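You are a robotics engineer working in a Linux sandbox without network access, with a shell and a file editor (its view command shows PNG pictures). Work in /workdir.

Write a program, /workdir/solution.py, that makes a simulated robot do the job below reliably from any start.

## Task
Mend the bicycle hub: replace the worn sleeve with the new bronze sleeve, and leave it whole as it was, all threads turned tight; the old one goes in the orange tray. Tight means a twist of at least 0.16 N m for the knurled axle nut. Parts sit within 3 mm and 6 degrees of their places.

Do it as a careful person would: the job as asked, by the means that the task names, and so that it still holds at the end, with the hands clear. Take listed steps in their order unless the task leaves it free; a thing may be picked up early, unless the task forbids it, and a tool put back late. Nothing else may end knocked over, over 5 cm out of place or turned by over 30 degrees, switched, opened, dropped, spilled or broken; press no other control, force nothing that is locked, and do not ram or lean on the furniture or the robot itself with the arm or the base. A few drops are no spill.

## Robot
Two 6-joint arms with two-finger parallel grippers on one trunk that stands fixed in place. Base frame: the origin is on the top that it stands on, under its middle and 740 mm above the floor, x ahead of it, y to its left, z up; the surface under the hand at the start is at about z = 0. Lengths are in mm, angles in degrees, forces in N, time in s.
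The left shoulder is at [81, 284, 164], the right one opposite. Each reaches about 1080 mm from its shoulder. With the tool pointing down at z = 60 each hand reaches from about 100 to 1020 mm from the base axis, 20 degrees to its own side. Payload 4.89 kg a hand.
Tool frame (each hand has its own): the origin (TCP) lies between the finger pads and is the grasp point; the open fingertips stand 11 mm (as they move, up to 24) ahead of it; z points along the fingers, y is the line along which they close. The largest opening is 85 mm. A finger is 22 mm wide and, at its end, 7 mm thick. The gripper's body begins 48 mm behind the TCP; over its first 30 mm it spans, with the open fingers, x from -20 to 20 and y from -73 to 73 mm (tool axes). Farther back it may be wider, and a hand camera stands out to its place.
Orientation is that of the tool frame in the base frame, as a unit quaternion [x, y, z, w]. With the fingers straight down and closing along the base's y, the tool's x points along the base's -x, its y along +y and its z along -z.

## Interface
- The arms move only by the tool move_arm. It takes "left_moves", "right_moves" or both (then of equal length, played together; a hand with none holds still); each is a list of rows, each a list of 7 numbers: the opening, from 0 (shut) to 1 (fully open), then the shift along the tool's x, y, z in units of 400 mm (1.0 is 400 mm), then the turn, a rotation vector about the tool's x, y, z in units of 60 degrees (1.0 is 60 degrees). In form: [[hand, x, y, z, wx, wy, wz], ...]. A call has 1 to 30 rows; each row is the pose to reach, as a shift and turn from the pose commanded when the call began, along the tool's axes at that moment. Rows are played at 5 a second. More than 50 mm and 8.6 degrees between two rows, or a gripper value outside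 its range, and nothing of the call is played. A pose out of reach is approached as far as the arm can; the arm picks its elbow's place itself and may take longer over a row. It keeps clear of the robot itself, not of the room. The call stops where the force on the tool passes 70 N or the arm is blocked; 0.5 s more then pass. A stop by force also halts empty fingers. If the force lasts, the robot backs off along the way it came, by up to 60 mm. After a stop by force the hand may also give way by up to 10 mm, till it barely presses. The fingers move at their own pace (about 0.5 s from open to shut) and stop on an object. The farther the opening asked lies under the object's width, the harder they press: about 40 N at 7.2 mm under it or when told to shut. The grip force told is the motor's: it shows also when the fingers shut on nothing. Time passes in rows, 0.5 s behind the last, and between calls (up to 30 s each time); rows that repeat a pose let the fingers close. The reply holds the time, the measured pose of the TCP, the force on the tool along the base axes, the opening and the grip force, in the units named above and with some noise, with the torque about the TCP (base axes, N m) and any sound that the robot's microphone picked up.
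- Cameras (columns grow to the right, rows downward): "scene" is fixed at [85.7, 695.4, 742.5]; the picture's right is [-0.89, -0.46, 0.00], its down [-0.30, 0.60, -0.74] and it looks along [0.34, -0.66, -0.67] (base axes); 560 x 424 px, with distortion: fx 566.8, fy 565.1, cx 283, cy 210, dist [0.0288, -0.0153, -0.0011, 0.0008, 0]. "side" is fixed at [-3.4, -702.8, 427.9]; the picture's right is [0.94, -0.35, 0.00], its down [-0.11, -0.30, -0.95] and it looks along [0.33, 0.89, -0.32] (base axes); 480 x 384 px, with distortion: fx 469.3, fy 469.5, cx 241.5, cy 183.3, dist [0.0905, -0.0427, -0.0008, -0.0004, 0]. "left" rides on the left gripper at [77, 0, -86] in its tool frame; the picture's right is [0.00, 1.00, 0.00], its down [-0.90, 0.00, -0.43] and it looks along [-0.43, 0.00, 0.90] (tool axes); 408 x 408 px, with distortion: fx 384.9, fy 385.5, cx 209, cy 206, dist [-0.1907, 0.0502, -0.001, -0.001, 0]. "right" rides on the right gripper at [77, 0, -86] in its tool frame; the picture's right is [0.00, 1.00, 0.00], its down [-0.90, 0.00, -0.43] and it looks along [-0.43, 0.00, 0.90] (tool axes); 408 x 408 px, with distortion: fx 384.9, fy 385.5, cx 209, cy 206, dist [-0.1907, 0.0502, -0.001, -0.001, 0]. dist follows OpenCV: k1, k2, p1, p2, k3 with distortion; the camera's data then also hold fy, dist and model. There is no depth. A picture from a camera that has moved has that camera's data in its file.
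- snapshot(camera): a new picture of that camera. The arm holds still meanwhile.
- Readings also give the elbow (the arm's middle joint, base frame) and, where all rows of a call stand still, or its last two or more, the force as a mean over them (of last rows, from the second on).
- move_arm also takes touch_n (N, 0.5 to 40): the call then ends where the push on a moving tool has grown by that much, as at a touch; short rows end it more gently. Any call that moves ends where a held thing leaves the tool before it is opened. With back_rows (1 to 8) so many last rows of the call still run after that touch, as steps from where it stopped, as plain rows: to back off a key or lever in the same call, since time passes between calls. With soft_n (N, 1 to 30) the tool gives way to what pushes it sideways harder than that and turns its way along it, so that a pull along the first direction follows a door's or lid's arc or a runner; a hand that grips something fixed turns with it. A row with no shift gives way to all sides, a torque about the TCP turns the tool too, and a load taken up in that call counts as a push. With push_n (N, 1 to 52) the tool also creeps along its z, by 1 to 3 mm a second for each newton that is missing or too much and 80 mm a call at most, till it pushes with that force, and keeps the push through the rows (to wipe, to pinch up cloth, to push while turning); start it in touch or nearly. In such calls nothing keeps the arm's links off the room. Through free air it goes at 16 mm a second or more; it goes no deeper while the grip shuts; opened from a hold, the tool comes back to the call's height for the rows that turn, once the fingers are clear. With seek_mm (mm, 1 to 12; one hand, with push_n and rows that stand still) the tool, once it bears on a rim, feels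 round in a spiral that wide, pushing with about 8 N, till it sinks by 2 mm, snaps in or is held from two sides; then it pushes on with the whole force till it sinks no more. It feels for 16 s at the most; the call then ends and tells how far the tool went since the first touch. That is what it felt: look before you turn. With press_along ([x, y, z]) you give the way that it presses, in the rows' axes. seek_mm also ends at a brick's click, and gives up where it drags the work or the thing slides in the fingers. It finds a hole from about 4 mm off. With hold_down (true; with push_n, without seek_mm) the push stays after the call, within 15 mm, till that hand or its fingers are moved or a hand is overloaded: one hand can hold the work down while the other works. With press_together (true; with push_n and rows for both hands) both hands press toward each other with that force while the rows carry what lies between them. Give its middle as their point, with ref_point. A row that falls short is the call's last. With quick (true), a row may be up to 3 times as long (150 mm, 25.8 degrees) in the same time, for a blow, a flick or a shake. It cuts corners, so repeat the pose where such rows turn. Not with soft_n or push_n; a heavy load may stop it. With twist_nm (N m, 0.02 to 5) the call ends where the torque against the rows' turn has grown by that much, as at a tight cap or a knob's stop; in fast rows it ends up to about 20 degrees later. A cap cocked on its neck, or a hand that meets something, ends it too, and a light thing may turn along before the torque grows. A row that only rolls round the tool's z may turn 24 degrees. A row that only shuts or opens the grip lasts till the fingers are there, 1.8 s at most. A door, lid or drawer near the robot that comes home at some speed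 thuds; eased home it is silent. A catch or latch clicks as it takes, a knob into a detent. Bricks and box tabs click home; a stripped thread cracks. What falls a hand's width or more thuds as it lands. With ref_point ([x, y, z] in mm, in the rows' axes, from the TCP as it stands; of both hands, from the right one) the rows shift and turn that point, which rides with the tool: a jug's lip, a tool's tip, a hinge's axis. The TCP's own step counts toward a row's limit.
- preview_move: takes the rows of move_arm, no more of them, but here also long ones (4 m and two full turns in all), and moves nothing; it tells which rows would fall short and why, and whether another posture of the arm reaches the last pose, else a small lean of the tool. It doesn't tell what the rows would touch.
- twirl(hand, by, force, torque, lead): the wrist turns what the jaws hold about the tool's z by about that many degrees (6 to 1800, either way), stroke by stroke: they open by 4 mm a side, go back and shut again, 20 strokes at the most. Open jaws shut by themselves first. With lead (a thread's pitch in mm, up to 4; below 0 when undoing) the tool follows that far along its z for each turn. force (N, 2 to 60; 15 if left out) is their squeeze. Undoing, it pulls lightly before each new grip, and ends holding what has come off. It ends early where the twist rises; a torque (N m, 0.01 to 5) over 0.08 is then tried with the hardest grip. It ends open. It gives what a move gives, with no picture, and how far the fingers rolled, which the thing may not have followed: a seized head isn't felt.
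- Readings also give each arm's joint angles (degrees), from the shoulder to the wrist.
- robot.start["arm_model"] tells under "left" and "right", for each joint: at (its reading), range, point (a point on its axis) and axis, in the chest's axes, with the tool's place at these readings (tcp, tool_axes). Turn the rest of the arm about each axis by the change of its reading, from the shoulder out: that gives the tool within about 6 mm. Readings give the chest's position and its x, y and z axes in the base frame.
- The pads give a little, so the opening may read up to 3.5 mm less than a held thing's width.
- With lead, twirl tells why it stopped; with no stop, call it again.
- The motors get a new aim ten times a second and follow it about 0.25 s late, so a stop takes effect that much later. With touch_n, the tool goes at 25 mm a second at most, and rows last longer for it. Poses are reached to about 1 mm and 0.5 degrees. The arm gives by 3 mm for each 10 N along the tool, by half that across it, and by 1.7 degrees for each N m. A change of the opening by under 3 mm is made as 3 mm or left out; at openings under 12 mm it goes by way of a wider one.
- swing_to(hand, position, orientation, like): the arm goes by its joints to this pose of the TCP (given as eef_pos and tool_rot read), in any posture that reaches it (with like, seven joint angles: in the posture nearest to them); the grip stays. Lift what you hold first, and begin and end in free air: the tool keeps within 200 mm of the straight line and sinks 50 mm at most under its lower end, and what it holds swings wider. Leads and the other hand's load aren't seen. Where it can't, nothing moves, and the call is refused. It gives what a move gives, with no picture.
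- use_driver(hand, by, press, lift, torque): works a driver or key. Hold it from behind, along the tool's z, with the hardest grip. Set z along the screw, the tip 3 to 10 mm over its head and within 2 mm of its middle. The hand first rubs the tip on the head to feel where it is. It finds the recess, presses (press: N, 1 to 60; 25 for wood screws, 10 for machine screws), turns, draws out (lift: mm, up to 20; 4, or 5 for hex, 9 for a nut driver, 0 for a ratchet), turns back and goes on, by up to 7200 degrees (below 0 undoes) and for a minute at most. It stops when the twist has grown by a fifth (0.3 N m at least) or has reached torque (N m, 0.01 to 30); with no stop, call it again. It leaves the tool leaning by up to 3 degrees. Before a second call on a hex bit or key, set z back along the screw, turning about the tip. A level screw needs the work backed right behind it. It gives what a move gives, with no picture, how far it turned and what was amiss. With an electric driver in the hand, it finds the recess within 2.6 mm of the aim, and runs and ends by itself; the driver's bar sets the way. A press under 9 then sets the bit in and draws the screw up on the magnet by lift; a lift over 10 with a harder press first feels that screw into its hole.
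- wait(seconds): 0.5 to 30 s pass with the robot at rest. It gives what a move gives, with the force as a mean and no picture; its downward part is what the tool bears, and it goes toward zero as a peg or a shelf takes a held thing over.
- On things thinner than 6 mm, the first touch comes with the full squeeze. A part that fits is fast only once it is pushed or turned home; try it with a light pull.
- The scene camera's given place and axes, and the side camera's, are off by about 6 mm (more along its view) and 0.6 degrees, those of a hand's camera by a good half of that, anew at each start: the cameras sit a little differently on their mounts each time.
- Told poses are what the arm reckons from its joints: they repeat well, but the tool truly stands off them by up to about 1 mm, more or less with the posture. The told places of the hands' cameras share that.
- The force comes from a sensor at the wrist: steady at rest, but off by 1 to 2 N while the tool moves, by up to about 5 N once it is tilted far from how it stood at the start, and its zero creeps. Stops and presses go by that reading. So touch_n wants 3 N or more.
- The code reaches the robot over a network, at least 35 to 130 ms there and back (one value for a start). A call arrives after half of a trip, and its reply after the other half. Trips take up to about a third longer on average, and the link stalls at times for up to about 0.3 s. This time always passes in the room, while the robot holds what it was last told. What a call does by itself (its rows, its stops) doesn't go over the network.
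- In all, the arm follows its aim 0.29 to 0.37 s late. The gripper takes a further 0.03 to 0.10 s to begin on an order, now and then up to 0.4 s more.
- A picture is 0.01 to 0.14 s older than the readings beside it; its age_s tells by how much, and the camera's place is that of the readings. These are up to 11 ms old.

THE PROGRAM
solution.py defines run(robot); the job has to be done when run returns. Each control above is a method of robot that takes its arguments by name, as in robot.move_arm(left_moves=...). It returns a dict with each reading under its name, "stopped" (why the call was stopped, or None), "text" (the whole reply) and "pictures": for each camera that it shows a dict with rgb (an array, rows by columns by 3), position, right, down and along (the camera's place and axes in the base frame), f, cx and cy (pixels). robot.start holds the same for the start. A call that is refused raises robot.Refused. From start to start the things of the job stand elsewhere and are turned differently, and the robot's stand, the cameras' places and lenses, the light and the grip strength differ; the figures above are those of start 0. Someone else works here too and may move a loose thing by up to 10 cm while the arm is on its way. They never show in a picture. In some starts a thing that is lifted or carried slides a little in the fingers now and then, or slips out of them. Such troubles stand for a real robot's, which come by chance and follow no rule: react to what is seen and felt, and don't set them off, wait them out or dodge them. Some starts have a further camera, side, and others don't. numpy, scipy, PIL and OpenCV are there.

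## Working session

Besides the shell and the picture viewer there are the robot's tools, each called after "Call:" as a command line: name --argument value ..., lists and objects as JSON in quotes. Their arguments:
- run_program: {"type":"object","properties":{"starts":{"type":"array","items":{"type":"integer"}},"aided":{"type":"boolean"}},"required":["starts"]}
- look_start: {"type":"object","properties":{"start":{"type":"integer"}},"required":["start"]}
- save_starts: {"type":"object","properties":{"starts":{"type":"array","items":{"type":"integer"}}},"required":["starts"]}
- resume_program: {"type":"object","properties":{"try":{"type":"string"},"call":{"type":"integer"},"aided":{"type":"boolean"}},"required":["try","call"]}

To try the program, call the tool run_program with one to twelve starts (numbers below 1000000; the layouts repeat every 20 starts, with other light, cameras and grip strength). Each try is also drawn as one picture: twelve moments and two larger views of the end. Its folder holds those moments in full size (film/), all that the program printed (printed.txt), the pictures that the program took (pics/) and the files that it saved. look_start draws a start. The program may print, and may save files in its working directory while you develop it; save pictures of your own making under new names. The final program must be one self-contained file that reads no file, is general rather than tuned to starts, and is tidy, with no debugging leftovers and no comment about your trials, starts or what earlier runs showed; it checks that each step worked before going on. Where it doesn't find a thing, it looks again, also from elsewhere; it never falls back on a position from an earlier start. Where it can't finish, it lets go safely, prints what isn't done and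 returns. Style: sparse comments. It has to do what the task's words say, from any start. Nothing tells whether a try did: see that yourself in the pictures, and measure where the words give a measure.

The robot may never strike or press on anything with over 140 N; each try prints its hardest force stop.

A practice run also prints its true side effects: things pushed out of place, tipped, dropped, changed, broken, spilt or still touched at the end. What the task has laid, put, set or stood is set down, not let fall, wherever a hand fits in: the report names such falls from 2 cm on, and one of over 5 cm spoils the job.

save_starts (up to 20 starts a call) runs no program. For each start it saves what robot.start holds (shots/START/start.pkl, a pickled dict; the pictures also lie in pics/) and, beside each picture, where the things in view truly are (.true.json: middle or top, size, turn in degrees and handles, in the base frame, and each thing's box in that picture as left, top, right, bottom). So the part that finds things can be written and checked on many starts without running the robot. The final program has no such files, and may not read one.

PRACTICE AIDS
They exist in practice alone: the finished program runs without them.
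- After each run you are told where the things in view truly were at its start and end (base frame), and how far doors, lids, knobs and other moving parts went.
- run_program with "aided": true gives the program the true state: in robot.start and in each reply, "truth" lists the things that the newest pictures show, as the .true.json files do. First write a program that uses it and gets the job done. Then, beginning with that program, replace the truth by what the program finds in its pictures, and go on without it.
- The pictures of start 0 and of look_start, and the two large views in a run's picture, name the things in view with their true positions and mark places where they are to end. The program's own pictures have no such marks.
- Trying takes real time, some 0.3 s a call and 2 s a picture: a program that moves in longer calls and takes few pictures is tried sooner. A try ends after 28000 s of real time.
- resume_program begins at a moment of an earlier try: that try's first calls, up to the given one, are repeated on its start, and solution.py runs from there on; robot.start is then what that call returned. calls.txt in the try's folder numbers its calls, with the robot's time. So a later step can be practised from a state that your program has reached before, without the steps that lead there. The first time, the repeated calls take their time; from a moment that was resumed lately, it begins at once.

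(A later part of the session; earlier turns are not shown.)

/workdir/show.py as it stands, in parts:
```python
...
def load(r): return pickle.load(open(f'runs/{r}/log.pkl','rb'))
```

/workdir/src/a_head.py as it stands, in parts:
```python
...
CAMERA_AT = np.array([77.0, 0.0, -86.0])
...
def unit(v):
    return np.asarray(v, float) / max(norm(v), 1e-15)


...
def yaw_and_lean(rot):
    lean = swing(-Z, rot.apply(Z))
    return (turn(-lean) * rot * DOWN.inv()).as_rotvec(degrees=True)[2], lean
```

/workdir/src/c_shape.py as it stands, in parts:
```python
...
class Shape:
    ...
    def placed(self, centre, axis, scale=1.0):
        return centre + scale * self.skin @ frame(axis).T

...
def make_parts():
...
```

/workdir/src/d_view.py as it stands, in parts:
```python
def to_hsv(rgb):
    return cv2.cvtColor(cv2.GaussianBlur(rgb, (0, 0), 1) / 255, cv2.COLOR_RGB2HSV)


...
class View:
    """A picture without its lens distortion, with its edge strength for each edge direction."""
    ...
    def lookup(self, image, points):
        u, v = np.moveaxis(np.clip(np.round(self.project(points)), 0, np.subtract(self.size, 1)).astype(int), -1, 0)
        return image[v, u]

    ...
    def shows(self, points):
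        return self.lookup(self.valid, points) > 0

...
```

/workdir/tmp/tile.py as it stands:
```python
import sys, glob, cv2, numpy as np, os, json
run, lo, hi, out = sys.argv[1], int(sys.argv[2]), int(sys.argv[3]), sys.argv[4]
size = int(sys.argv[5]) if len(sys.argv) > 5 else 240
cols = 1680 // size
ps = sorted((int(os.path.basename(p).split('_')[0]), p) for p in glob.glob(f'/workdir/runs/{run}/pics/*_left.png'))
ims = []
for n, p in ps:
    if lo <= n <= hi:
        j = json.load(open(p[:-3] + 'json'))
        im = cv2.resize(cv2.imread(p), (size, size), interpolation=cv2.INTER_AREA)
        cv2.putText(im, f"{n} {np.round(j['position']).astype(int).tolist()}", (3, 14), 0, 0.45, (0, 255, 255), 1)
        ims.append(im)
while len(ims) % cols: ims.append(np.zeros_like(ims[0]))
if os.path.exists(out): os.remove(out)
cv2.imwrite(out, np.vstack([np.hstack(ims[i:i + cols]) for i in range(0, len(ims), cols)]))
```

View /workdir/tmp/a.png

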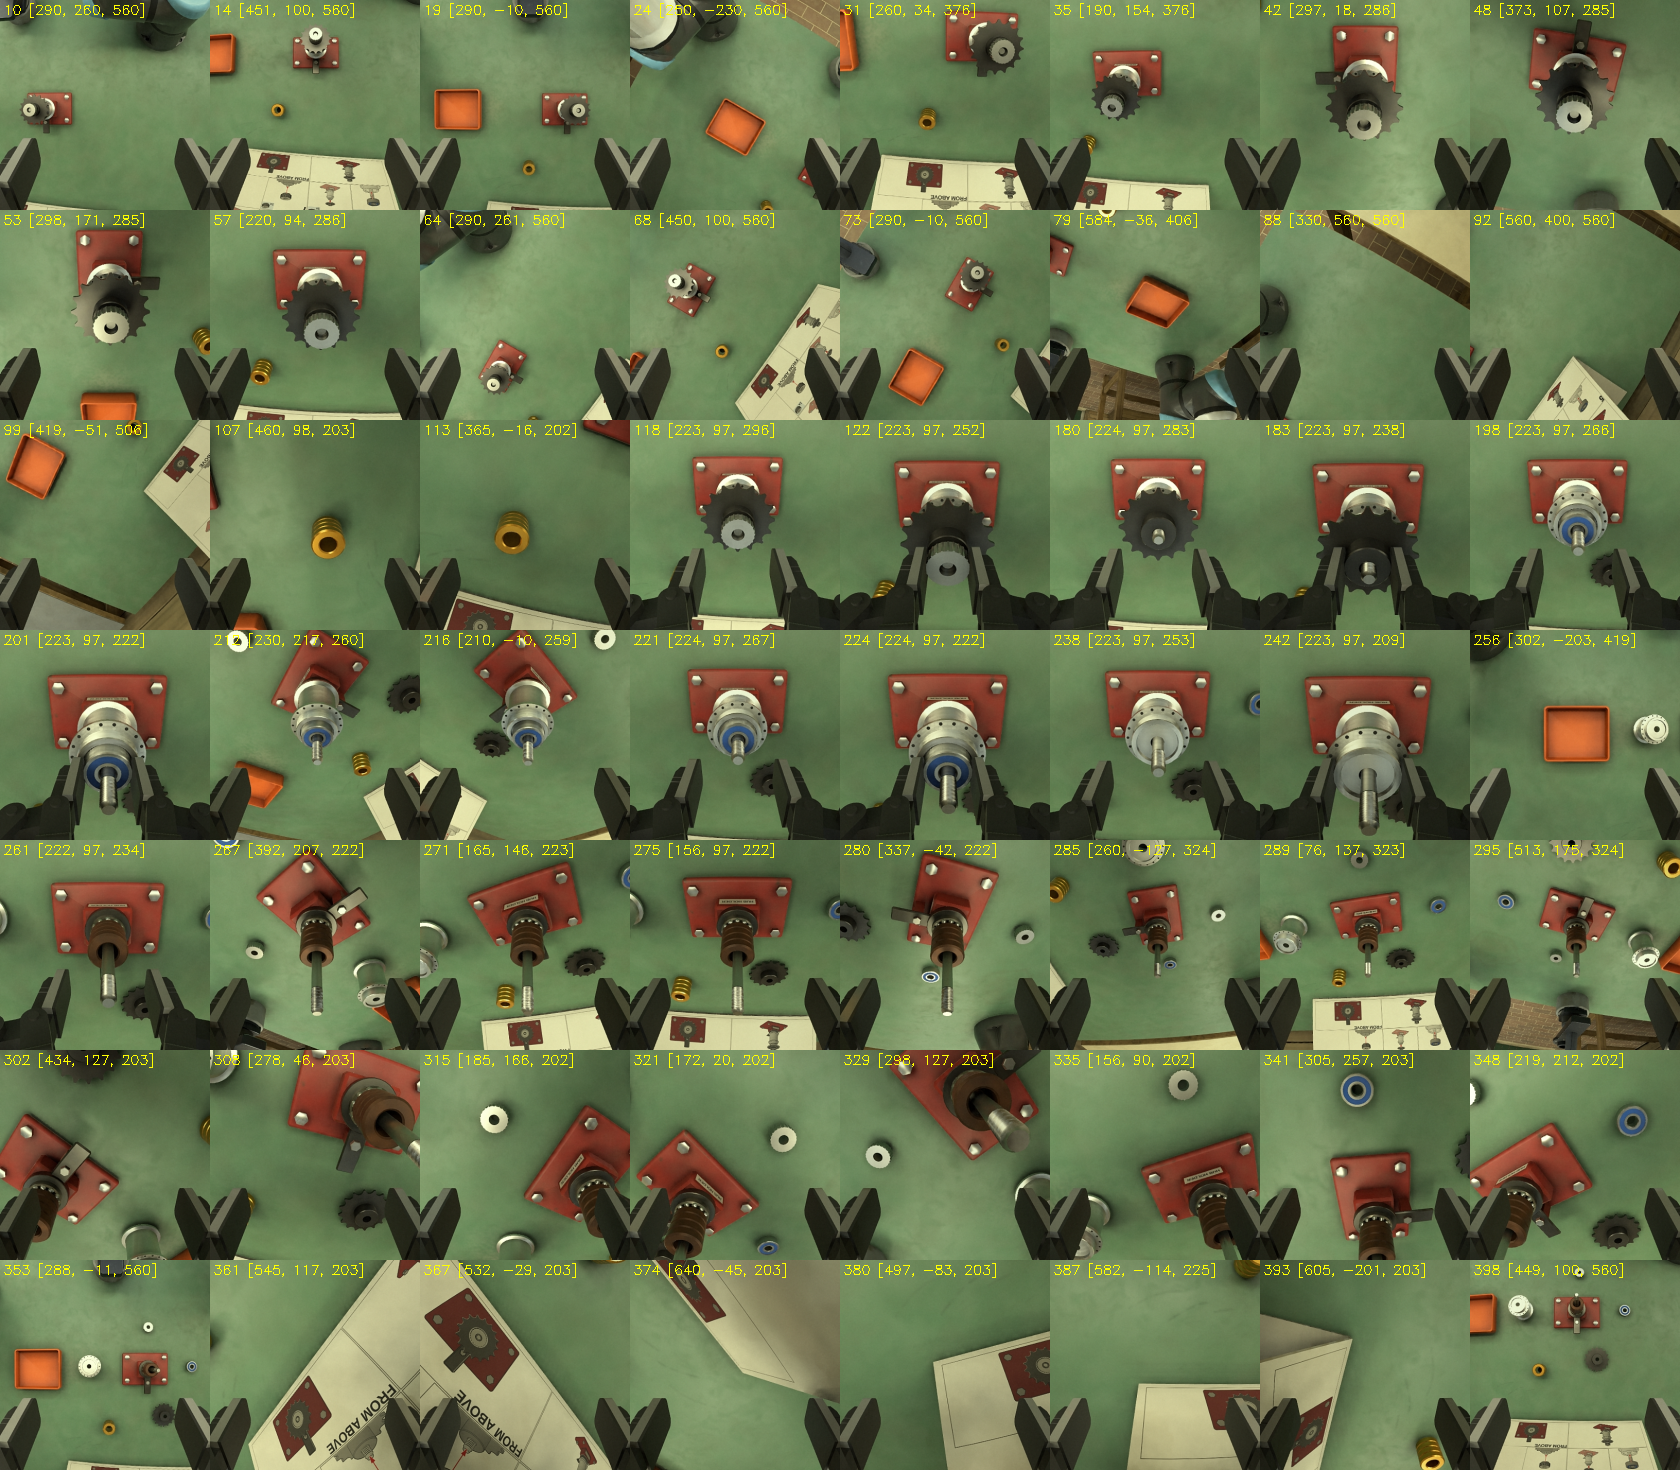

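View /workdir/tmp/b.png

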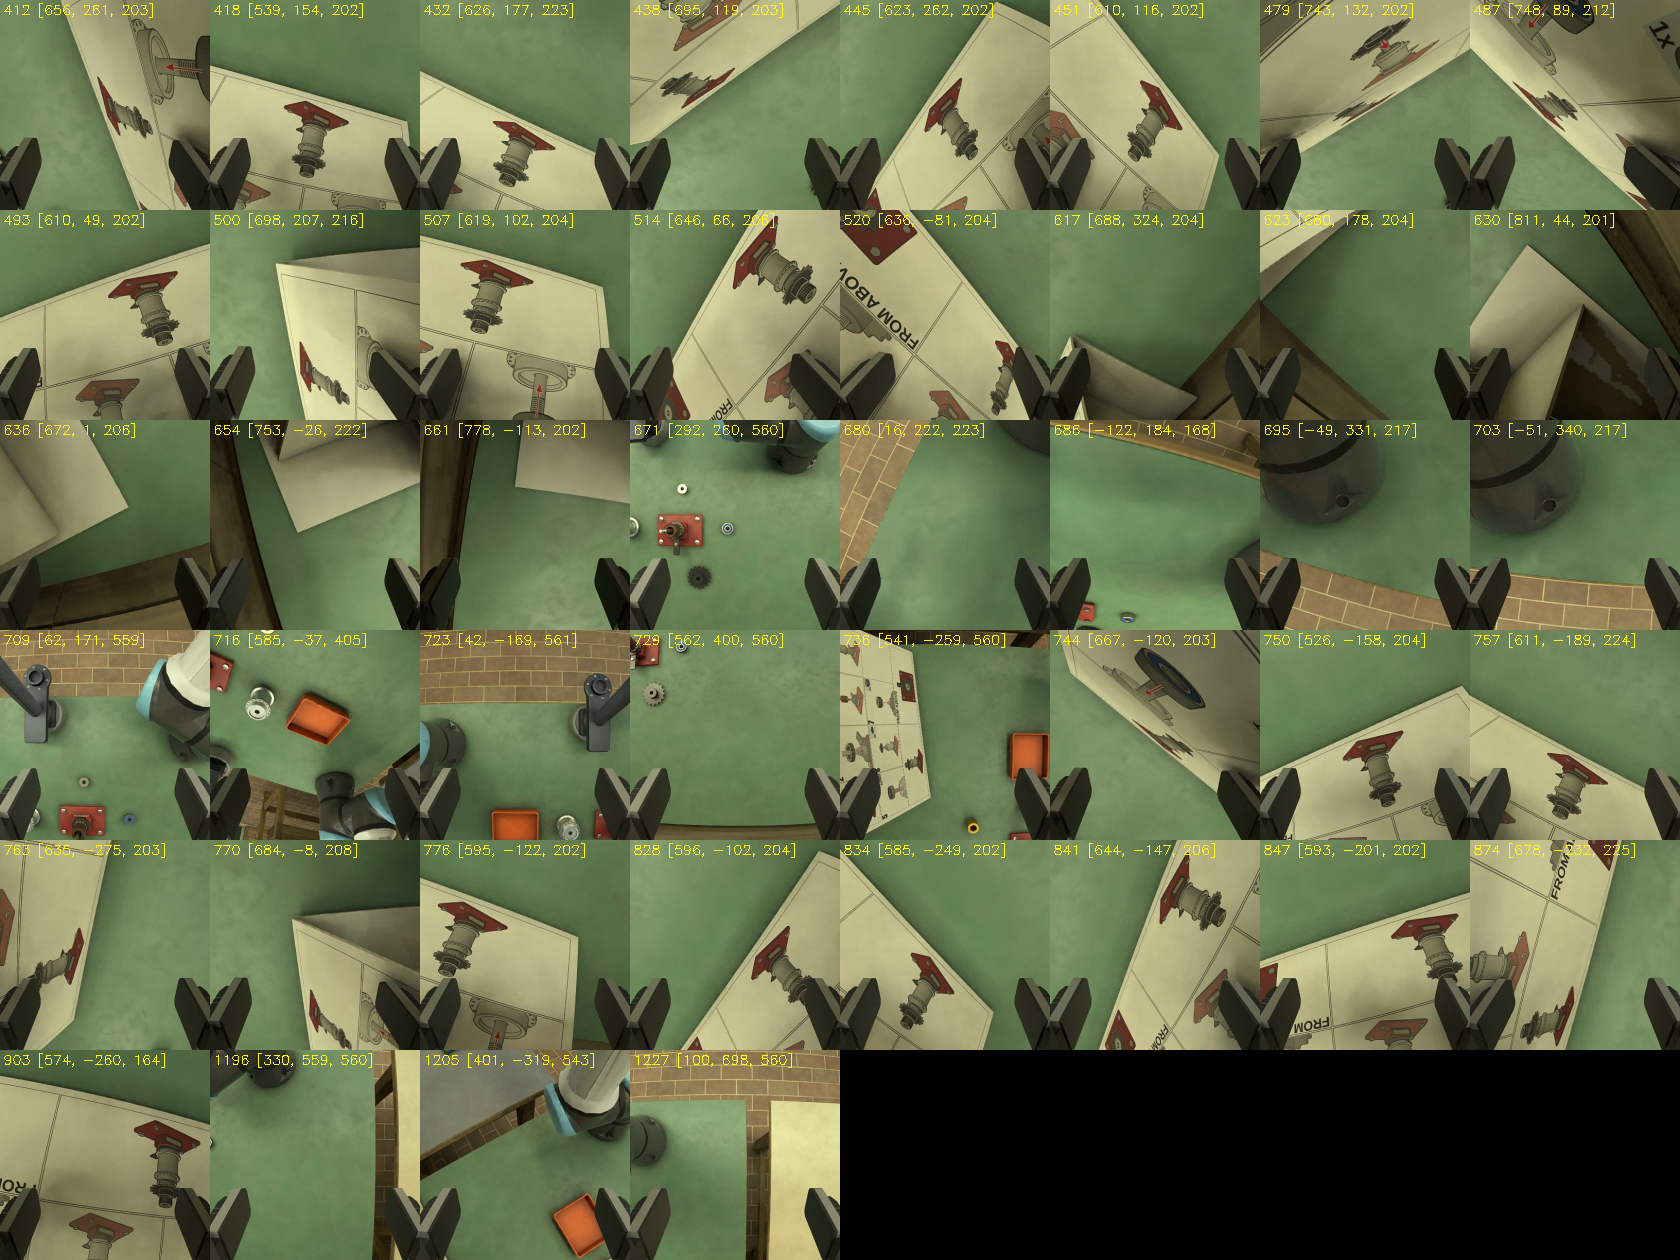

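```bash
cd /workdir && python tmp/tile.py 026_start131 260 640 tmp/a.png 210
```

```text
(no output)
```

View /workdir/tmp/a.png

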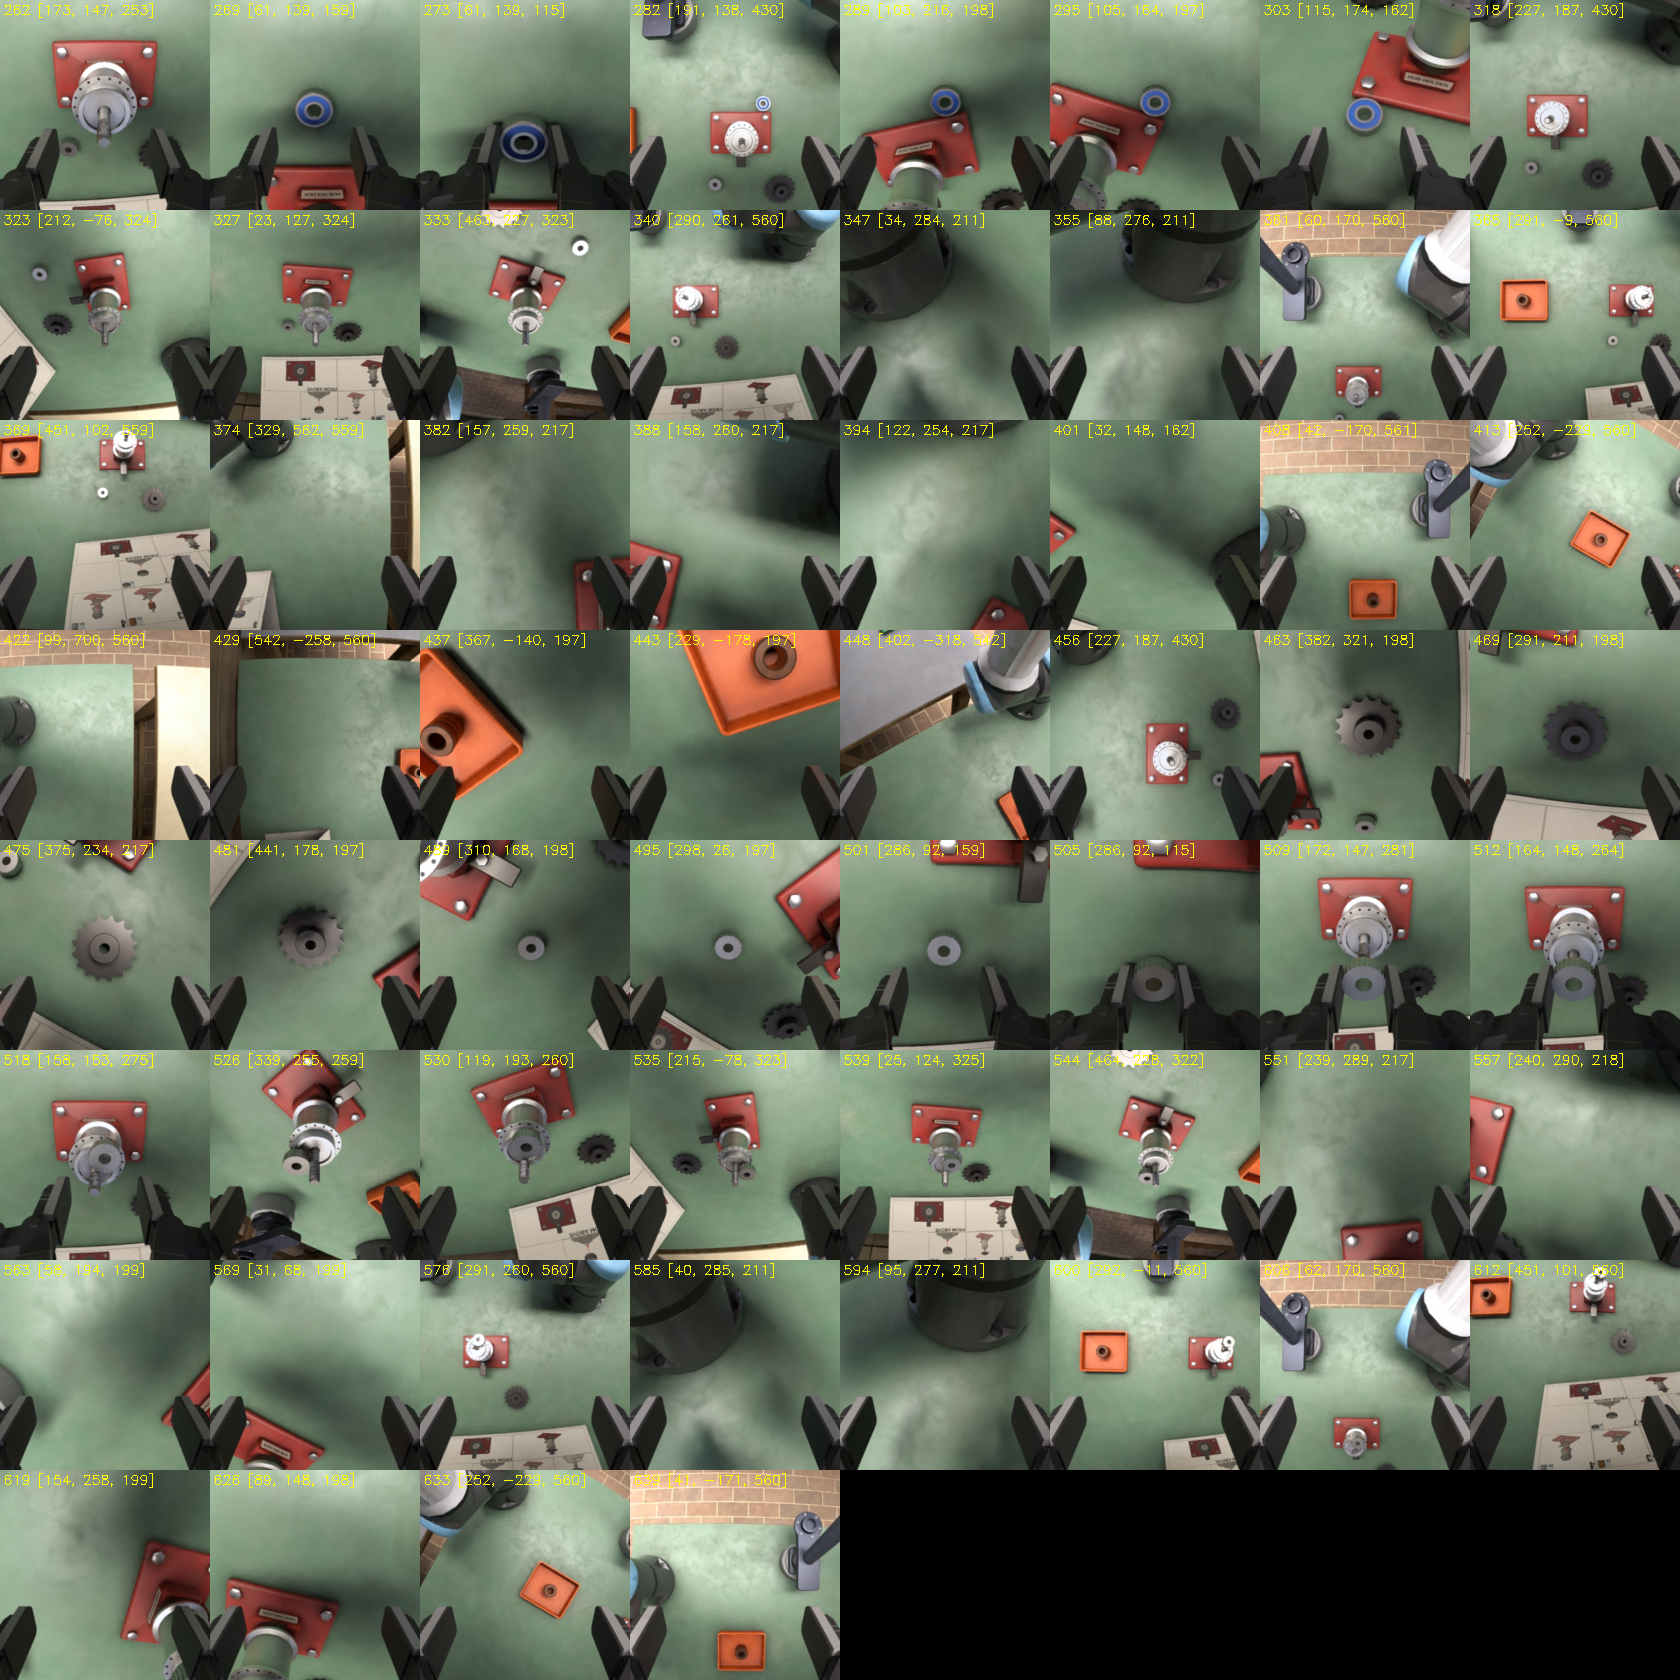

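```bash
cd /workdir && export OMP_NUM_THREADS=1 OPENBLAS_NUM_THREADS=1; sed -n 268,320p runs/026_start131/calls.txt | tr '\n' ';'; echo; cat runs/026_start131/pics/303_left.json; echo; cat runs/026_start131/pics/269_left.json; echo; cat show.py | head -30; cat src/k_const.py | head; cat > tmp/raw.py <<'E'
from dv import *
import json, os
def rawpic(run, n):
    p = f'/workdir/runs/{run}/pics/{n:03d}_left'
    d = json.load(open(p + '.json')); d['rgb'] = cv2.imread(p + '.png')[:, :, ::-1].copy()
    return d
def toolof(d):
    y = np.array(d['right']); al = np.array(d['along']); dn = np.array(d['down'])
    z = unit(0.902 * al - 0.432 * dn); x = np.cross(y, z)
    tool = Rot.from_matrix(np.c_[x, y, z]); return tool, np.array(d['position']) - tool.apply(CAMERA_AT)
def rawview(run, n, err=np.zeros(6), w=85, holding=False):
    d = rawpic(run, n); tool, tcp = toolof(d)
    v = View(d, err, tool, tcp, w, holding); v.rgb = cv2.cvtColor(v.hsv, cv2.COLOR_HSV2RGB) * 255; v.raw = d['rgb']
    return v
def picnums(run):
    return sorted(int(os.path.basename(p).split('_')[0]) for p in glob.glob(f'/workdir/runs/{run}/pics/*_left.png'))
E
PYTHONPATH=.:tmp python - <<'E'
from raw import *
for n in (269,303):
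    t,p=toolof(rawpic('026_start131',n)); print(n,p,yaw_and_lean(t))
d=rawpic('026_start123',14); im=d['rgb'].astype(float)
print('table',np.median(im[150:250,200:380].reshape(-1,3),0),'paper',np.median(im[300:330,260:300].reshape(-1,3),0))
v=rawview('026_start123',14); print('paper hsv',np.median(v.hsv[330:360,290:330].reshape(-1,3),0).round(2).tolist())
v=rawview('026_start123',261); w=make_parts()[4]
pts=w.shape.placed(np.array([300,97,72.]),Z,.8); h=v.lookup(v.hsv,pts[v.shows(pts)]); print('worn',np.median(h,0).round(2).tolist(),(h[:,1]>.36).mean())
E
ls runs | wc -l; ls runs | cut -c1-3 | uniq -c | tr '\n' ' '; df -h /workdir | tail -1
```

```text
268 452.3 s preview_move;269 457.9 s move_arm;270 462.7 s move_arm;271 464.9 s move_arm;272 470.2 s move_arm;273 472.2 s move_arm;274 472.3 s preview_move;275 472.5 s preview_move;276 473.9 s move_arm;277 476.5 s move_arm;278 476.6 s snapshot;279 476.8 s preview_move;280 477.0 s preview_move;281 480.6 s move_arm;282 482.0 s move_arm;283 482.1 s snapshot;284 482.3 s preview_move;285 482.5 s preview_move;286 485.7 s move_arm;287 485.8 s snapshot;288 486.0 s preview_move;289 486.2 s preview_move;290 491.1 s move_arm;291 492.9 s move_arm;292 493.0 s snapshot;293 510.8 s preview_move;294 511.0 s preview_move;295 512.4 s move_arm;296 517.2 s move_arm;297 518.3 s move_arm;298 518.5 s snapshot;299 518.7 s preview_move;300 518.9 s preview_move;301 523.7 s move_arm;302 526.1 s move_arm;303 528.1 s move_arm;304 533.5 s move_arm;305 533.6 s snapshot;306 533.8 s preview_move;307 533.9 s preview_move;308 534.1 s preview_move;309 534.3 s preview_move;310 535.5 s move_arm;311 539.1 s move_arm;312 540.9 s move_arm;313 541.0 s snapshot;314 544.5 s preview_move;315 544.7 s preview_move;316 547.9 s move_arm;317 551.3 s move_arm;318 551.5 s snapshot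;319 551.7 s preview_move;320 551.9 s preview_move;
{"position": [114.8, 174.2, 162.5], "right": [0.2642, -0.9645, 0.001], "down": [-0.8406, -0.2308, -0.4901], "along": [0.4729, 0.1286, -0.8717], "f": 384.9, "cx": 209.0, "cy": 206.0, "fy": 385.5, "dist": [-0.1907, 0.0502, -0.001, -0.001, 0], "model": "radial", "age_s": 0.113}
{"position": [60.9, 139.1, 159.3], "right": [-0.0017, 1.0, 0.0034], "down": [0.904, 0.0002, 0.4275], "along": [0.4276, 0.0038, -0.904], "f": 384.9, "cx": 209.0, "cy": 206.0, "fy": 385.5, "dist": [-0.1907, 0.0502, -0.001, -0.001, 0], "model": "radial", "age_s": 0.095}
import pickle,cv2,numpy as np,sys
def sheet(items,out='tmp/a.png',cols=4,sc=1.):
    ims=[]
    for im,t in items:
        im=np.ascontiguousarray(im)
        if sc!=1: im=cv2.resize(im,None,fx=sc,fy=sc,interpolation=cv2.INTER_CUBIC if sc>1 else cv2.INTER_AREA)
        cv2.putText(im,t,(4,14),0,.5,(0,255,255),1); ims.append(im)
    h=max(i.shape[0] for i in ims); w=max(i.shape[1] for i in ims)
    ims=[cv2.copyMakeBorder(i,0,h-i.shape[0],0,w-i.shape[1],0) for i in ims]
    while len(ims)%cols: ims.append(ims[0]*0)
    cv2.imwrite(out,np.vstack([np.hstack(ims[i:i+cols]) for i in range(0,len(ims),cols)]))
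def load(r): return pickle.load(open(f'runs/{r}/log.pkl','rb'))
PARTS = dict(zip(['knurled axle nut','sprocket','sealed bearing','hub shell','worn sleeve','bronze sleeve'], make_parts()))
STACK_Z = STACK_MIDDLE
172
      1 002       1 003       1 004       1 005       1 006       2 007       2 008       2 009      12 010      10 011       4 012       8 013       3 014      12 015      12 016      12 017      12 018      12 019      12 020      12 021       1 022       9 023      10 024      10 025      10 026 /dev/vda        252G  8.4G   73G  11% /Traceback (most recent call last):
  File "<stdin>", line 1, in <module>
  File "/workdir/tmp/raw.py", line 1, in <module>
    from dv import *
  File "/workdir/dv.py", line 1, in <module>
    import sys,pickle,cv2,numpy as np,glob,time
ModuleNotFoundError: No module named 'cv2'
```

```bash
cd /workdir && export OMP_NUM_THREADS=1 OPENBLAS_NUM_THREADS=1; cp tmp/raw.py raw.py; python - <<'E'
from raw import *
calls=[l.split() for l in open('runs/026_start131/calls.txt')]
snaps=[int(c[0]) for c in calls if c[-1]=='snapshot']
m=dict(zip(picnums('026_start131')[1:],snaps))
print(len(snaps),len(picnums('026_start131')))
print([' '.join(c[:2])+c[3][0] for c in calls[m[269]-1:m[318]]])
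for n in (269,273,282,289,295,303):
    t,p=toolof(rawpic('026_start131',n)); print(n,m[n],p,yaw_and_lean(t))
d=rawpic('026_start123',14); im=d['rgb'].astype(float)
print('table',np.median(im[150:250,200:380].reshape(-1,3),0),'paper',np.median(im[300:330,260:300].reshape(-1,3),0))
v=rawview('026_start123',14); print('paper hsv',np.median(v.hsv[330:360,290:330].reshape(-1,3),0).round(2).tolist())
v=rawview('026_start123',261); w=make_parts()[4]
pts=w.shape.placed(np.array([300,97,72.]),Z,.8); h=v.lookup(v.hsv,pts[v.shows(pts)]); print('worn',np.median(h,0).round(2).tolist(),(h[:,1]>.36).mean())
E
```

```text
148 149
['232 396.7s', '233 398.2m', '234 400.8m', '235 402.6m', '236 402.7s', '237 403.4p', '238 405.2m', '239 407.2m', '240 409.2m', '241 409.3p', '242 409.4p', '243 411.0m', '244 412.6m', '245 412.8s', '246 413.1p', '247 413.3p', '248 416.5m', '249 418.5m', '250 423.2m', '251 423.4s', '252 423.6p', '253 423.8p', '254 424.8m', '255 426.6m', '256 428.9m', '257 429.0s', '258 432.3p', '259 432.6p', '260 433.8m', '261 438.6m', '262 441.2m', '263 445.9m', '264 446.0s', '265 447.4m', '266 450.2m', '267 452.1m', '268 452.3p', '269 457.9m', '270 462.7m', '271 464.9m', '272 470.2m', '273 472.2m', '274 472.3p', '275 472.5p', '276 473.9m', '277 476.5m', '278 476.6s']
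269 232 [137.5 139.5  72.9] (np.float64(0.09787637447993579), array([ 0.2,  0.3, -0. ]))
273 236 [137.4 139.5  28.3] (np.float64(0.12082362753848298), array([ 0.2,  0.3, -0. ]))
282 245 [223.  137.9 319.1] (np.float64(-0.023896351901330555), array([-0.2, 25.8,  0. ]))
289 251 [177.1 196.6 111.5] (np.float64(-14.779916872683273), array([-0. ,  0.3,  0. ]))
295 257 [177.6 190.2 110.9] (np.float64(19.918836193778052), array([-0.2,  0. ,  0. ]))
303 264 [140.1 181.   50.1] (np.float64(-164.6515391210859), array([ 14.5, -53. ,   0. ]))
table [109. 134.  89.] paper [138.5 130.5  98.5]
paper hsv [73.37000274658203, 0.20000000298023224, 0.8399999737739563]
worn [31.600000381469727, 0.5400000214576721, 0.2800000011920929] 0.8375
```

```bash
cd /workdir && export OMP_NUM_THREADS=1 OPENBLAS_NUM_THREADS=1; ls shots 2>/dev/null | tr '\n' ' '; echo; cat > tmp/cast.py <<'E'
import sys; sys.path.insert(0,'.')
from raw import *
import os
seen={}
for r in sorted(os.listdir('runs'),reverse=True):
    if int(r[:3])<10 or 'start' not in r: continue
    s=r.split('start')[1]
    if s in seen or not s.isdigit(): continue
    ns=picnums(r)
    if len(ns)<30: continue
    seen[s]=r
rows=[]
for s,r in seen.items():
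    ns=picnums(r)[1:]
    vals=[]
    for n in ns[:45]:
        rgb=np.float32(rawpic(r,n)['rgb'])
        h,sa,v=cv2.split(to_hsv(rgb))
        t=rgb[(h>55)&(h<170)&(sa>0.11)&(v>0.2)&(v<0.9)]+.5
        if len(t)<0.1*h.size: continue
        l=np.log(t); w=l[:,0]-l[:,2]; g=l[:,1]-(l[:,0]+l[:,2])/2
        vals.append([np.median(w),np.median(g),*np.percentile(g,[10,90]),np.median(t[:,1])])
    vals=np.array(vals)
    rows.append((np.median(vals[:,1]),r,vals))
pickle.dump(seen,open('tmp/allruns.pkl','wb'))
for g,r,v in sorted(rows):
    print(r[4:].replace('start',''),'w %.2f±%.2f g %.2f [%.2f %.2f] surv %.2f p90 %.2f v%3.0f'%(np.median(v[:,0]),v[:,0].std(),g,v[:,1].min(),v[:,1].max(),v[:4,1].mean(),np.median(v[:,3]),np.median(v[:,4])))
E
timeout 500 python tmp/cast.py > tmp/cast.txt; wc -l tmp/cast.txt; head -12 tmp/cast.txt; echo ...; awk 'NR%8==0' tmp/cast.txt; echo ...; tail -12 tmp/cast.txt
```

```text
0 1 10 11 12 13 14 15 16 17 18 19 2 3 4 5 6 7 8 9 
99 tmp/cast.txt
131 w 0.03±0.00 g 0.18 [0.15 0.20] surv 0.16 p90 0.22 v140
126 w 0.06±0.01 g 0.18 [0.15 0.20] surv 0.16 p90 0.23 v138
56 w 0.07±0.00 g 0.18 [0.15 0.20] surv 0.17 p90 0.22 v126
7 w 0.07±0.01 g 0.19 [0.15 0.21] surv 0.16 p90 0.23 v148
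48 w 0.10±0.01 g 0.19 [0.16 0.20] surv 0.17 p90 0.22 v112
100 w 0.08±0.01 g 0.19 [0.16 0.20] surv 0.17 p90 0.22 v124
47 w 0.00±0.00 g 0.19 [0.15 0.20] surv 0.17 p90 0.23 v150
24 w 0.14±0.01 g 0.19 [0.16 0.21] surv 0.17 p90 0.22 v124
11 w 0.09±0.00 g 0.19 [0.15 0.21] surv 0.16 p90 0.22 v142
109 w 0.06±0.01 g 0.19 [0.17 0.20] surv 0.17 p90 0.23 v124
105 w 0.02±0.01 g 0.19 [0.16 0.21] surv 0.17 p90 0.23 v140
107 w 0.09±0.00 g 0.19 [0.16 0.21] surv 0.17 p90 0.24 v108
...
24 w 0.14±0.01 g 0.19 [0.16 0.21] surv 0.17 p90 0.22 v124
124 w 0.14±0.01 g 0.19 [0.16 0.20] surv 0.17 p90 0.22 v118
22 w 0.20±0.01 g 0.20 [0.16 0.22] surv 0.18 p90 0.23 v142
5 w 0.21±0.00 g 0.20 [0.16 0.22] surv 0.17 p90 0.24 v150
106 w 0.10±0.01 g 0.21 [0.18 0.22] surv 0.19 p90 0.23 v108
19 w 0.15±0.00 g 0.21 [0.17 0.23] surv 0.18 p90 0.25 v158
55 w 0.06±0.01 g 0.21 [0.19 0.22] surv 0.19 p90 0.24 v118
103 w 0.12±0.01 g 0.22 [0.19 0.22] surv 0.20 p90 0.24 v114
33 w 0.03±0.01 g 0.22 [0.18 0.24] surv 0.20 p90 0.25 v142
113 w 0.08±0.00 g 0.22 [0.18 0.24] surv 0.19 p90 0.26 v144
108 w -0.05±0.00 g 0.23 [0.20 0.24] surv 0.21 p90 0.27 v134
66 w 0.08±0.01 g 0.24 [0.20 0.25] surv 0.22 p90 0.27 v116
...
108 w -0.05±0.00 g 0.23 [0.20 0.24] surv 0.21 p90 0.27 v134
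62 w 0.16±0.01 g 0.23 [0.21 0.25] surv 0.22 p90 0.26 v130
114 w 0.18±0.00 g 0.23 [0.18 0.24] surv 0.20 p90 0.27 v126
23 w 0.01±0.00 g 0.23 [0.20 0.24] surv 0.22 p90 0.26 v110
117 w 0.16±0.01 g 0.23 [0.20 0.24] surv 0.21 p90 0.26 v110
9 w 0.10±0.01 g 0.23 [0.21 0.25] surv 0.21 p90 0.26 v112
70 w -0.14±0.01 g 0.23 [0.21 0.24] surv 0.21 p90 0.27 v108
68 w 0.02±0.01 g 0.24 [0.20 0.26] surv 0.21 p90 0.27 v124
66 w 0.08±0.01 g 0.24 [0.20 0.25] surv 0.22 p90 0.27 v116
81 w 0.01±0.01 g 0.24 [0.20 0.26] surv 0.22 p90 0.27 v120
45 w 0.15±0.00 g 0.25 [0.21 0.26] surv 0.23 p90 0.27 v128
123 w 0.20±0.01 g 0.31 [0.28 0.33] surv 0.29 p90 0.35 v130
```

Call:
save_starts --starts '[1000,1001,1002,1003,1004,1005,1006,1007,1008,1009,1010,1011,1012,1013,1014,1015,1016,1017,1018,1019]'

```text
shots/1000: start.pkl, pics/000_scene.true.json, pics/000_right.true.json, pics/000_left.true.json, pics/000_side.true.json
shots/1001: start.pkl, pics/000_scene.true.json, pics/000_right.true.json, pics/000_left.true.json, pics/000_side.true.json
shots/1002: start.pkl, pics/000_scene.true.json, pics/000_right.true.json, pics/000_left.true.json, pics/000_side.true.json
shots/1003: start.pkl, pics/000_scene.true.json, pics/000_right.true.json, pics/000_left.true.json, pics/000_side.true.json
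shots/1004: start.pkl, pics/000_scene.true.json, pics/000_right.true.json, pics/000_left.true.json, pics/000_side.true.json
shots/1005: start.pkl, pics/000_scene.true.json, pics/000_right.true.json, pics/000_left.true.json, pics/000_side.true.json
shots/1006: start.pkl, pics/000_scene.true.json, pics/000_right.true.json, pics/000_left.true.json, pics/000_side.true.json
shots/1007: start.pkl, pics/000_scene.true.json, pics/000_right.true.json, pics/000_left.true.json, pics/000_side.true.json
shots/1008: start.pkl, pics/000_scene.true.json, pics/000_right.true.json, pics/000_left.true.json, pics/000_side.true.json
shots/1009: start.pkl, pics/000_scene.true.json, pics/000_right.true.json, pics/000_left.true.json, pics/000_side.true.json
shots/1010: start.pkl, pics/000_scene.true.json, pics/000_right.true.json, pics/000_left.true.json, pics/000_side.true.json
shots/1011: start.pkl, pics/000_scene.true.json, pics/000_right.true.json, pics/000_left.true.json, pics/000_side.true.json
shots/1012: start.pkl, pics/000_scene.true.json, pics/000_right.true.json, pics/000_left.true.json, pics/000_side.true.json
shots/1013: start.pkl, pics/000_scene.true.json, pics/000_right.true.json, pics/000_left.true.json, pics/000_side.true.json
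shots/1014: start.pkl, pics/000_scene.true.json, pics/000_right.true.json, pics/000_left.true.json, pics/000_side.true.json
shots/1015: start.pkl, pics/000_scene.true.json, pics/000_right.true.json, pics/000_left.true.json, pics/000_side.true.json
shots/1016: start.pkl, pics/000_scene.true.json, pics/000_right.true.json, pics/000_left.true.json, pics/000_side.true.json
shots/1017: start.pkl, pics/000_scene.true.json, pics/000_right.true.json, pics/000_left.true.json, pics/000_side.true.json
shots/1018: start.pkl, pics/000_scene.true.json, pics/000_right.true.json, pics/000_left.true.json, pics/000_side.true.json
shots/1019: start.pkl, pics/000_scene.true.json, pics/000_right.true.json, pics/000_left.true.json, pics/000_side.true.json
```

```bash
ls /workdir/shots/1000 /workdir/shots/1000/pics
```

```text
/workdir/shots/1000:
pics
start.pkl

/workdir/shots/1000/pics:
000_left.json
000_left.png
000_left.true.json
000_right.json
000_right.png
000_right.true.json
000_scene.json
000_scene.png
000_scene.true.json
000_side.json
000_side.png
000_side.true.json
```

Call:
save_starts --starts '[1020,1021,1022,1023,1024,1025,1026,1027,1028,1029,1030,1031,1032,1033,1034,1035,1036,1037,1038,1039]'

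```text
shots/1020: start.pkl, pics/000_scene.true.json, pics/000_right.true.json, pics/000_left.true.json, pics/000_side.true.json
shots/1021: start.pkl, pics/000_scene.true.json, pics/000_right.true.json, pics/000_left.true.json, pics/000_side.true.json
shots/1022: start.pkl, pics/000_scene.true.json, pics/000_right.true.json, pics/000_left.true.json, pics/000_side.true.json
shots/1023: start.pkl, pics/000_scene.true.json, pics/000_right.true.json, pics/000_left.true.json, pics/000_side.true.json
shots/1024: start.pkl, pics/000_scene.true.json, pics/000_right.true.json, pics/000_left.true.json, pics/000_side.true.json
shots/1025: start.pkl, pics/000_scene.true.json, pics/000_right.true.json, pics/000_left.true.json, pics/000_side.true.json
shots/1026: start.pkl, pics/000_scene.true.json, pics/000_right.true.json, pics/000_left.true.json, pics/000_side.true.json
shots/1027: start.pkl, pics/000_scene.true.json, pics/000_right.true.json, pics/000_left.true.json, pics/000_side.true.json
shots/1028: start.pkl, pics/000_scene.true.json, pics/000_right.true.json, pics/000_left.true.json, pics/000_side.true.json
shots/1029: start.pkl, pics/000_scene.true.json, pics/000_right.true.json, pics/000_left.true.json, pics/000_side.true.json
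shots/1030: start.pkl, pics/000_scene.true.json, pics/000_right.true.json, pics/000_left.true.json, pics/000_side.true.json
shots/1031: start.pkl, pics/000_scene.true.json, pics/000_right.true.json, pics/000_left.true.json, pics/000_side.true.json
shots/1032: start.pkl, pics/000_scene.true.json, pics/000_right.true.json, pics/000_left.true.json, pics/000_side.true.json
shots/1033: start.pkl, pics/000_scene.true.json, pics/000_right.true.json, pics/000_left.true.json, pics/000_side.true.json
shots/1034: start.pkl, pics/000_scene.true.json, pics/000_right.true.json, pics/000_left.true.json, pics/000_side.true.json
shots/1035: start.pkl, pics/000_scene.true.json, pics/000_right.true.json, pics/000_left.true.json, pics/000_side.true.json
shots/1036: start.pkl, pics/000_scene.true.json, pics/000_right.true.json, pics/000_left.true.json, pics/000_side.true.json
shots/1037: start.pkl, pics/000_scene.true.json, pics/000_right.true.json, pics/000_left.true.json, pics/000_side.true.json
shots/1038: start.pkl, pics/000_scene.true.json, pics/000_right.true.json, pics/000_left.true.json, pics/000_side.true.json
shots/1039: start.pkl, pics/000_scene.true.json, pics/000_right.true.json, pics/000_left.true.json, pics/000_side.true.json
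```

Call:
save_starts --starts '[1040,1041,1042,1043,1044,1045,1046,1047,1048,1049,1050,1051,1052,1053,1054,1055,1056,1057,1058,1059]'

```text
shots/1040: start.pkl, pics/000_scene.true.json, pics/000_right.true.json, pics/000_left.true.json, pics/000_side.true.json
shots/1041: start.pkl, pics/000_scene.true.json, pics/000_right.true.json, pics/000_left.true.json, pics/000_side.true.json
shots/1042: start.pkl, pics/000_scene.true.json, pics/000_right.true.json, pics/000_left.true.json, pics/000_side.true.json
shots/1043: start.pkl, pics/000_scene.true.json, pics/000_right.true.json, pics/000_left.true.json, pics/000_side.true.json
shots/1044: start.pkl, pics/000_scene.true.json, pics/000_right.true.json, pics/000_left.true.json, pics/000_side.true.json
shots/1045: start.pkl, pics/000_scene.true.json, pics/000_right.true.json, pics/000_left.true.json, pics/000_side.true.json
shots/1046: start.pkl, pics/000_scene.true.json, pics/000_right.true.json, pics/000_left.true.json, pics/000_side.true.json
shots/1047: start.pkl, pics/000_scene.true.json, pics/000_right.true.json, pics/000_left.true.json, pics/000_side.true.json
shots/1048: start.pkl, pics/000_scene.true.json, pics/000_right.true.json, pics/000_left.true.json, pics/000_side.true.json
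shots/1049: start.pkl, pics/000_scene.true.json, pics/000_right.true.json, pics/000_left.true.json, pics/000_side.true.json
shots/1050: start.pkl, pics/000_scene.true.json, pics/000_right.true.json, pics/000_left.true.json, pics/000_side.true.json
shots/1051: start.pkl, pics/000_scene.true.json, pics/000_right.true.json, pics/000_left.true.json, pics/000_side.true.json
shots/1052: start.pkl, pics/000_scene.true.json, pics/000_right.true.json, pics/000_left.true.json, pics/000_side.true.json
shots/1053: start.pkl, pics/000_scene.true.json, pics/000_right.true.json, pics/000_left.true.json, pics/000_side.true.json
shots/1054: start.pkl, pics/000_scene.true.json, pics/000_right.true.json, pics/000_left.true.json, pics/000_side.true.json
shots/1055: start.pkl, pics/000_scene.true.json, pics/000_right.true.json, pics/000_left.true.json, pics/000_side.true.json
shots/1056: start.pkl, pics/000_scene.true.json, pics/000_right.true.json, pics/000_left.true.json, pics/000_side.true.json
shots/1057: start.pkl, pics/000_scene.true.json, pics/000_right.true.json, pics/000_left.true.json, pics/000_side.true.json
shots/1058: start.pkl, pics/000_scene.true.json, pics/000_right.true.json, pics/000_left.true.json, pics/000_side.true.json
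shots/1059: start.pkl, pics/000_scene.true.json, pics/000_right.true.json, pics/000_left.true.json, pics/000_side.true.json
```

Call:
save_starts --starts '[1060,1061,1062,1063,1064,1065,1066,1067,1068,1069,1070,1071,1072,1073,1074,1075,1076,1077,1078,1079]'

```text
shots/1060: start.pkl, pics/000_scene.true.json, pics/000_right.true.json, pics/000_left.true.json, pics/000_side.true.json
shots/1061: start.pkl, pics/000_scene.true.json, pics/000_right.true.json, pics/000_left.true.json, pics/000_side.true.json
shots/1062: start.pkl, pics/000_scene.true.json, pics/000_right.true.json, pics/000_left.true.json, pics/000_side.true.json
shots/1063: start.pkl, pics/000_scene.true.json, pics/000_right.true.json, pics/000_left.true.json, pics/000_side.true.json
shots/1064: start.pkl, pics/000_scene.true.json, pics/000_right.true.json, pics/000_left.true.json, pics/000_side.true.json
shots/1065: start.pkl, pics/000_scene.true.json, pics/000_right.true.json, pics/000_left.true.json, pics/000_side.true.json
shots/1066: start.pkl, pics/000_scene.true.json, pics/000_right.true.json, pics/000_left.true.json, pics/000_side.true.json
shots/1067: start.pkl, pics/000_scene.true.json, pics/000_right.true.json, pics/000_left.true.json, pics/000_side.true.json
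shots/1068: start.pkl, pics/000_scene.true.json, pics/000_right.true.json, pics/000_left.true.json, pics/000_side.true.json
shots/1069: start.pkl, pics/000_scene.true.json, pics/000_right.true.json, pics/000_left.true.json, pics/000_side.true.json
shots/1070: start.pkl, pics/000_scene.true.json, pics/000_right.true.json, pics/000_left.true.json, pics/000_side.true.json
shots/1071: start.pkl, pics/000_scene.true.json, pics/000_right.true.json, pics/000_left.true.json, pics/000_side.true.json
shots/1072: start.pkl, pics/000_scene.true.json, pics/000_right.true.json, pics/000_left.true.json, pics/000_side.true.json
shots/1073: start.pkl, pics/000_scene.true.json, pics/000_right.true.json, pics/000_left.true.json, pics/000_side.true.json
shots/1074: start.pkl, pics/000_scene.true.json, pics/000_right.true.json, pics/000_left.true.json, pics/000_side.true.json
shots/1075: start.pkl, pics/000_scene.true.json, pics/000_right.true.json, pics/000_left.true.json, pics/000_side.true.json
shots/1076: start.pkl, pics/000_scene.true.json, pics/000_right.true.json, pics/000_left.true.json, pics/000_side.true.json
shots/1077: start.pkl, pics/000_scene.true.json, pics/000_right.true.json, pics/000_left.true.json, pics/000_side.true.json
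shots/1078: start.pkl, pics/000_scene.true.json, pics/000_right.true.json, pics/000_left.true.json, pics/000_side.true.json
shots/1079: start.pkl, pics/000_scene.true.json, pics/000_right.true.json, pics/000_left.true.json, pics/000_side.true.json
```

Call:
save_starts --starts '[1080,1081,1082,1083,1084,1085,1086,1087,1088,1089,1090,1091,1092,1093,1094,1095,1096,1097,1098,1099]'

```text
shots/1080: start.pkl, pics/000_scene.true.json, pics/000_right.true.json, pics/000_left.true.json, pics/000_side.true.json
shots/1081: start.pkl, pics/000_scene.true.json, pics/000_right.true.json, pics/000_left.true.json, pics/000_side.true.json
shots/1082: start.pkl, pics/000_scene.true.json, pics/000_right.true.json, pics/000_left.true.json, pics/000_side.true.json
shots/1083: start.pkl, pics/000_scene.true.json, pics/000_right.true.json, pics/000_left.true.json, pics/000_side.true.json
shots/1084: start.pkl, pics/000_scene.true.json, pics/000_right.true.json, pics/000_left.true.json, pics/000_side.true.json
shots/1085: start.pkl, pics/000_scene.true.json, pics/000_right.true.json, pics/000_left.true.json, pics/000_side.true.json
shots/1086: start.pkl, pics/000_scene.true.json, pics/000_right.true.json, pics/000_left.true.json, pics/000_side.true.json
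shots/1087: start.pkl, pics/000_scene.true.json, pics/000_right.true.json, pics/000_left.true.json, pics/000_side.true.json
shots/1088: start.pkl, pics/000_scene.true.json, pics/000_right.true.json, pics/000_left.true.json, pics/000_side.true.json
shots/1089: start.pkl, pics/000_scene.true.json, pics/000_right.true.json, pics/000_left.true.json, pics/000_side.true.json
shots/1090: start.pkl, pics/000_scene.true.json, pics/000_right.true.json, pics/000_left.true.json, pics/000_side.true.json
shots/1091: start.pkl, pics/000_scene.true.json, pics/000_right.true.json, pics/000_left.true.json, pics/000_side.true.json
shots/1092: start.pkl, pics/000_scene.true.json, pics/000_right.true.json, pics/000_left.true.json, pics/000_side.true.json
shots/1093: start.pkl, pics/000_scene.true.json, pics/000_right.true.json, pics/000_left.true.json, pics/000_side.true.json
shots/1094: start.pkl, pics/000_scene.true.json, pics/000_right.true.json, pics/000_left.true.json, pics/000_side.true.json
shots/1095: start.pkl, pics/000_scene.true.json, pics/000_right.true.json, pics/000_left.true.json, pics/000_side.true.json
shots/1096: start.pkl, pics/000_scene.true.json, pics/000_right.true.json, pics/000_left.true.json, pics/000_side.true.json
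shots/1097: start.pkl, pics/000_scene.true.json, pics/000_right.true.json, pics/000_left.true.json, pics/000_side.true.json
shots/1098: start.pkl, pics/000_scene.true.json, pics/000_right.true.json, pics/000_left.true.json, pics/000_side.true.json
shots/1099: start.pkl, pics/000_scene.true.json, pics/000_right.true.json, pics/000_left.true.json, pics/000_side.true.json
```

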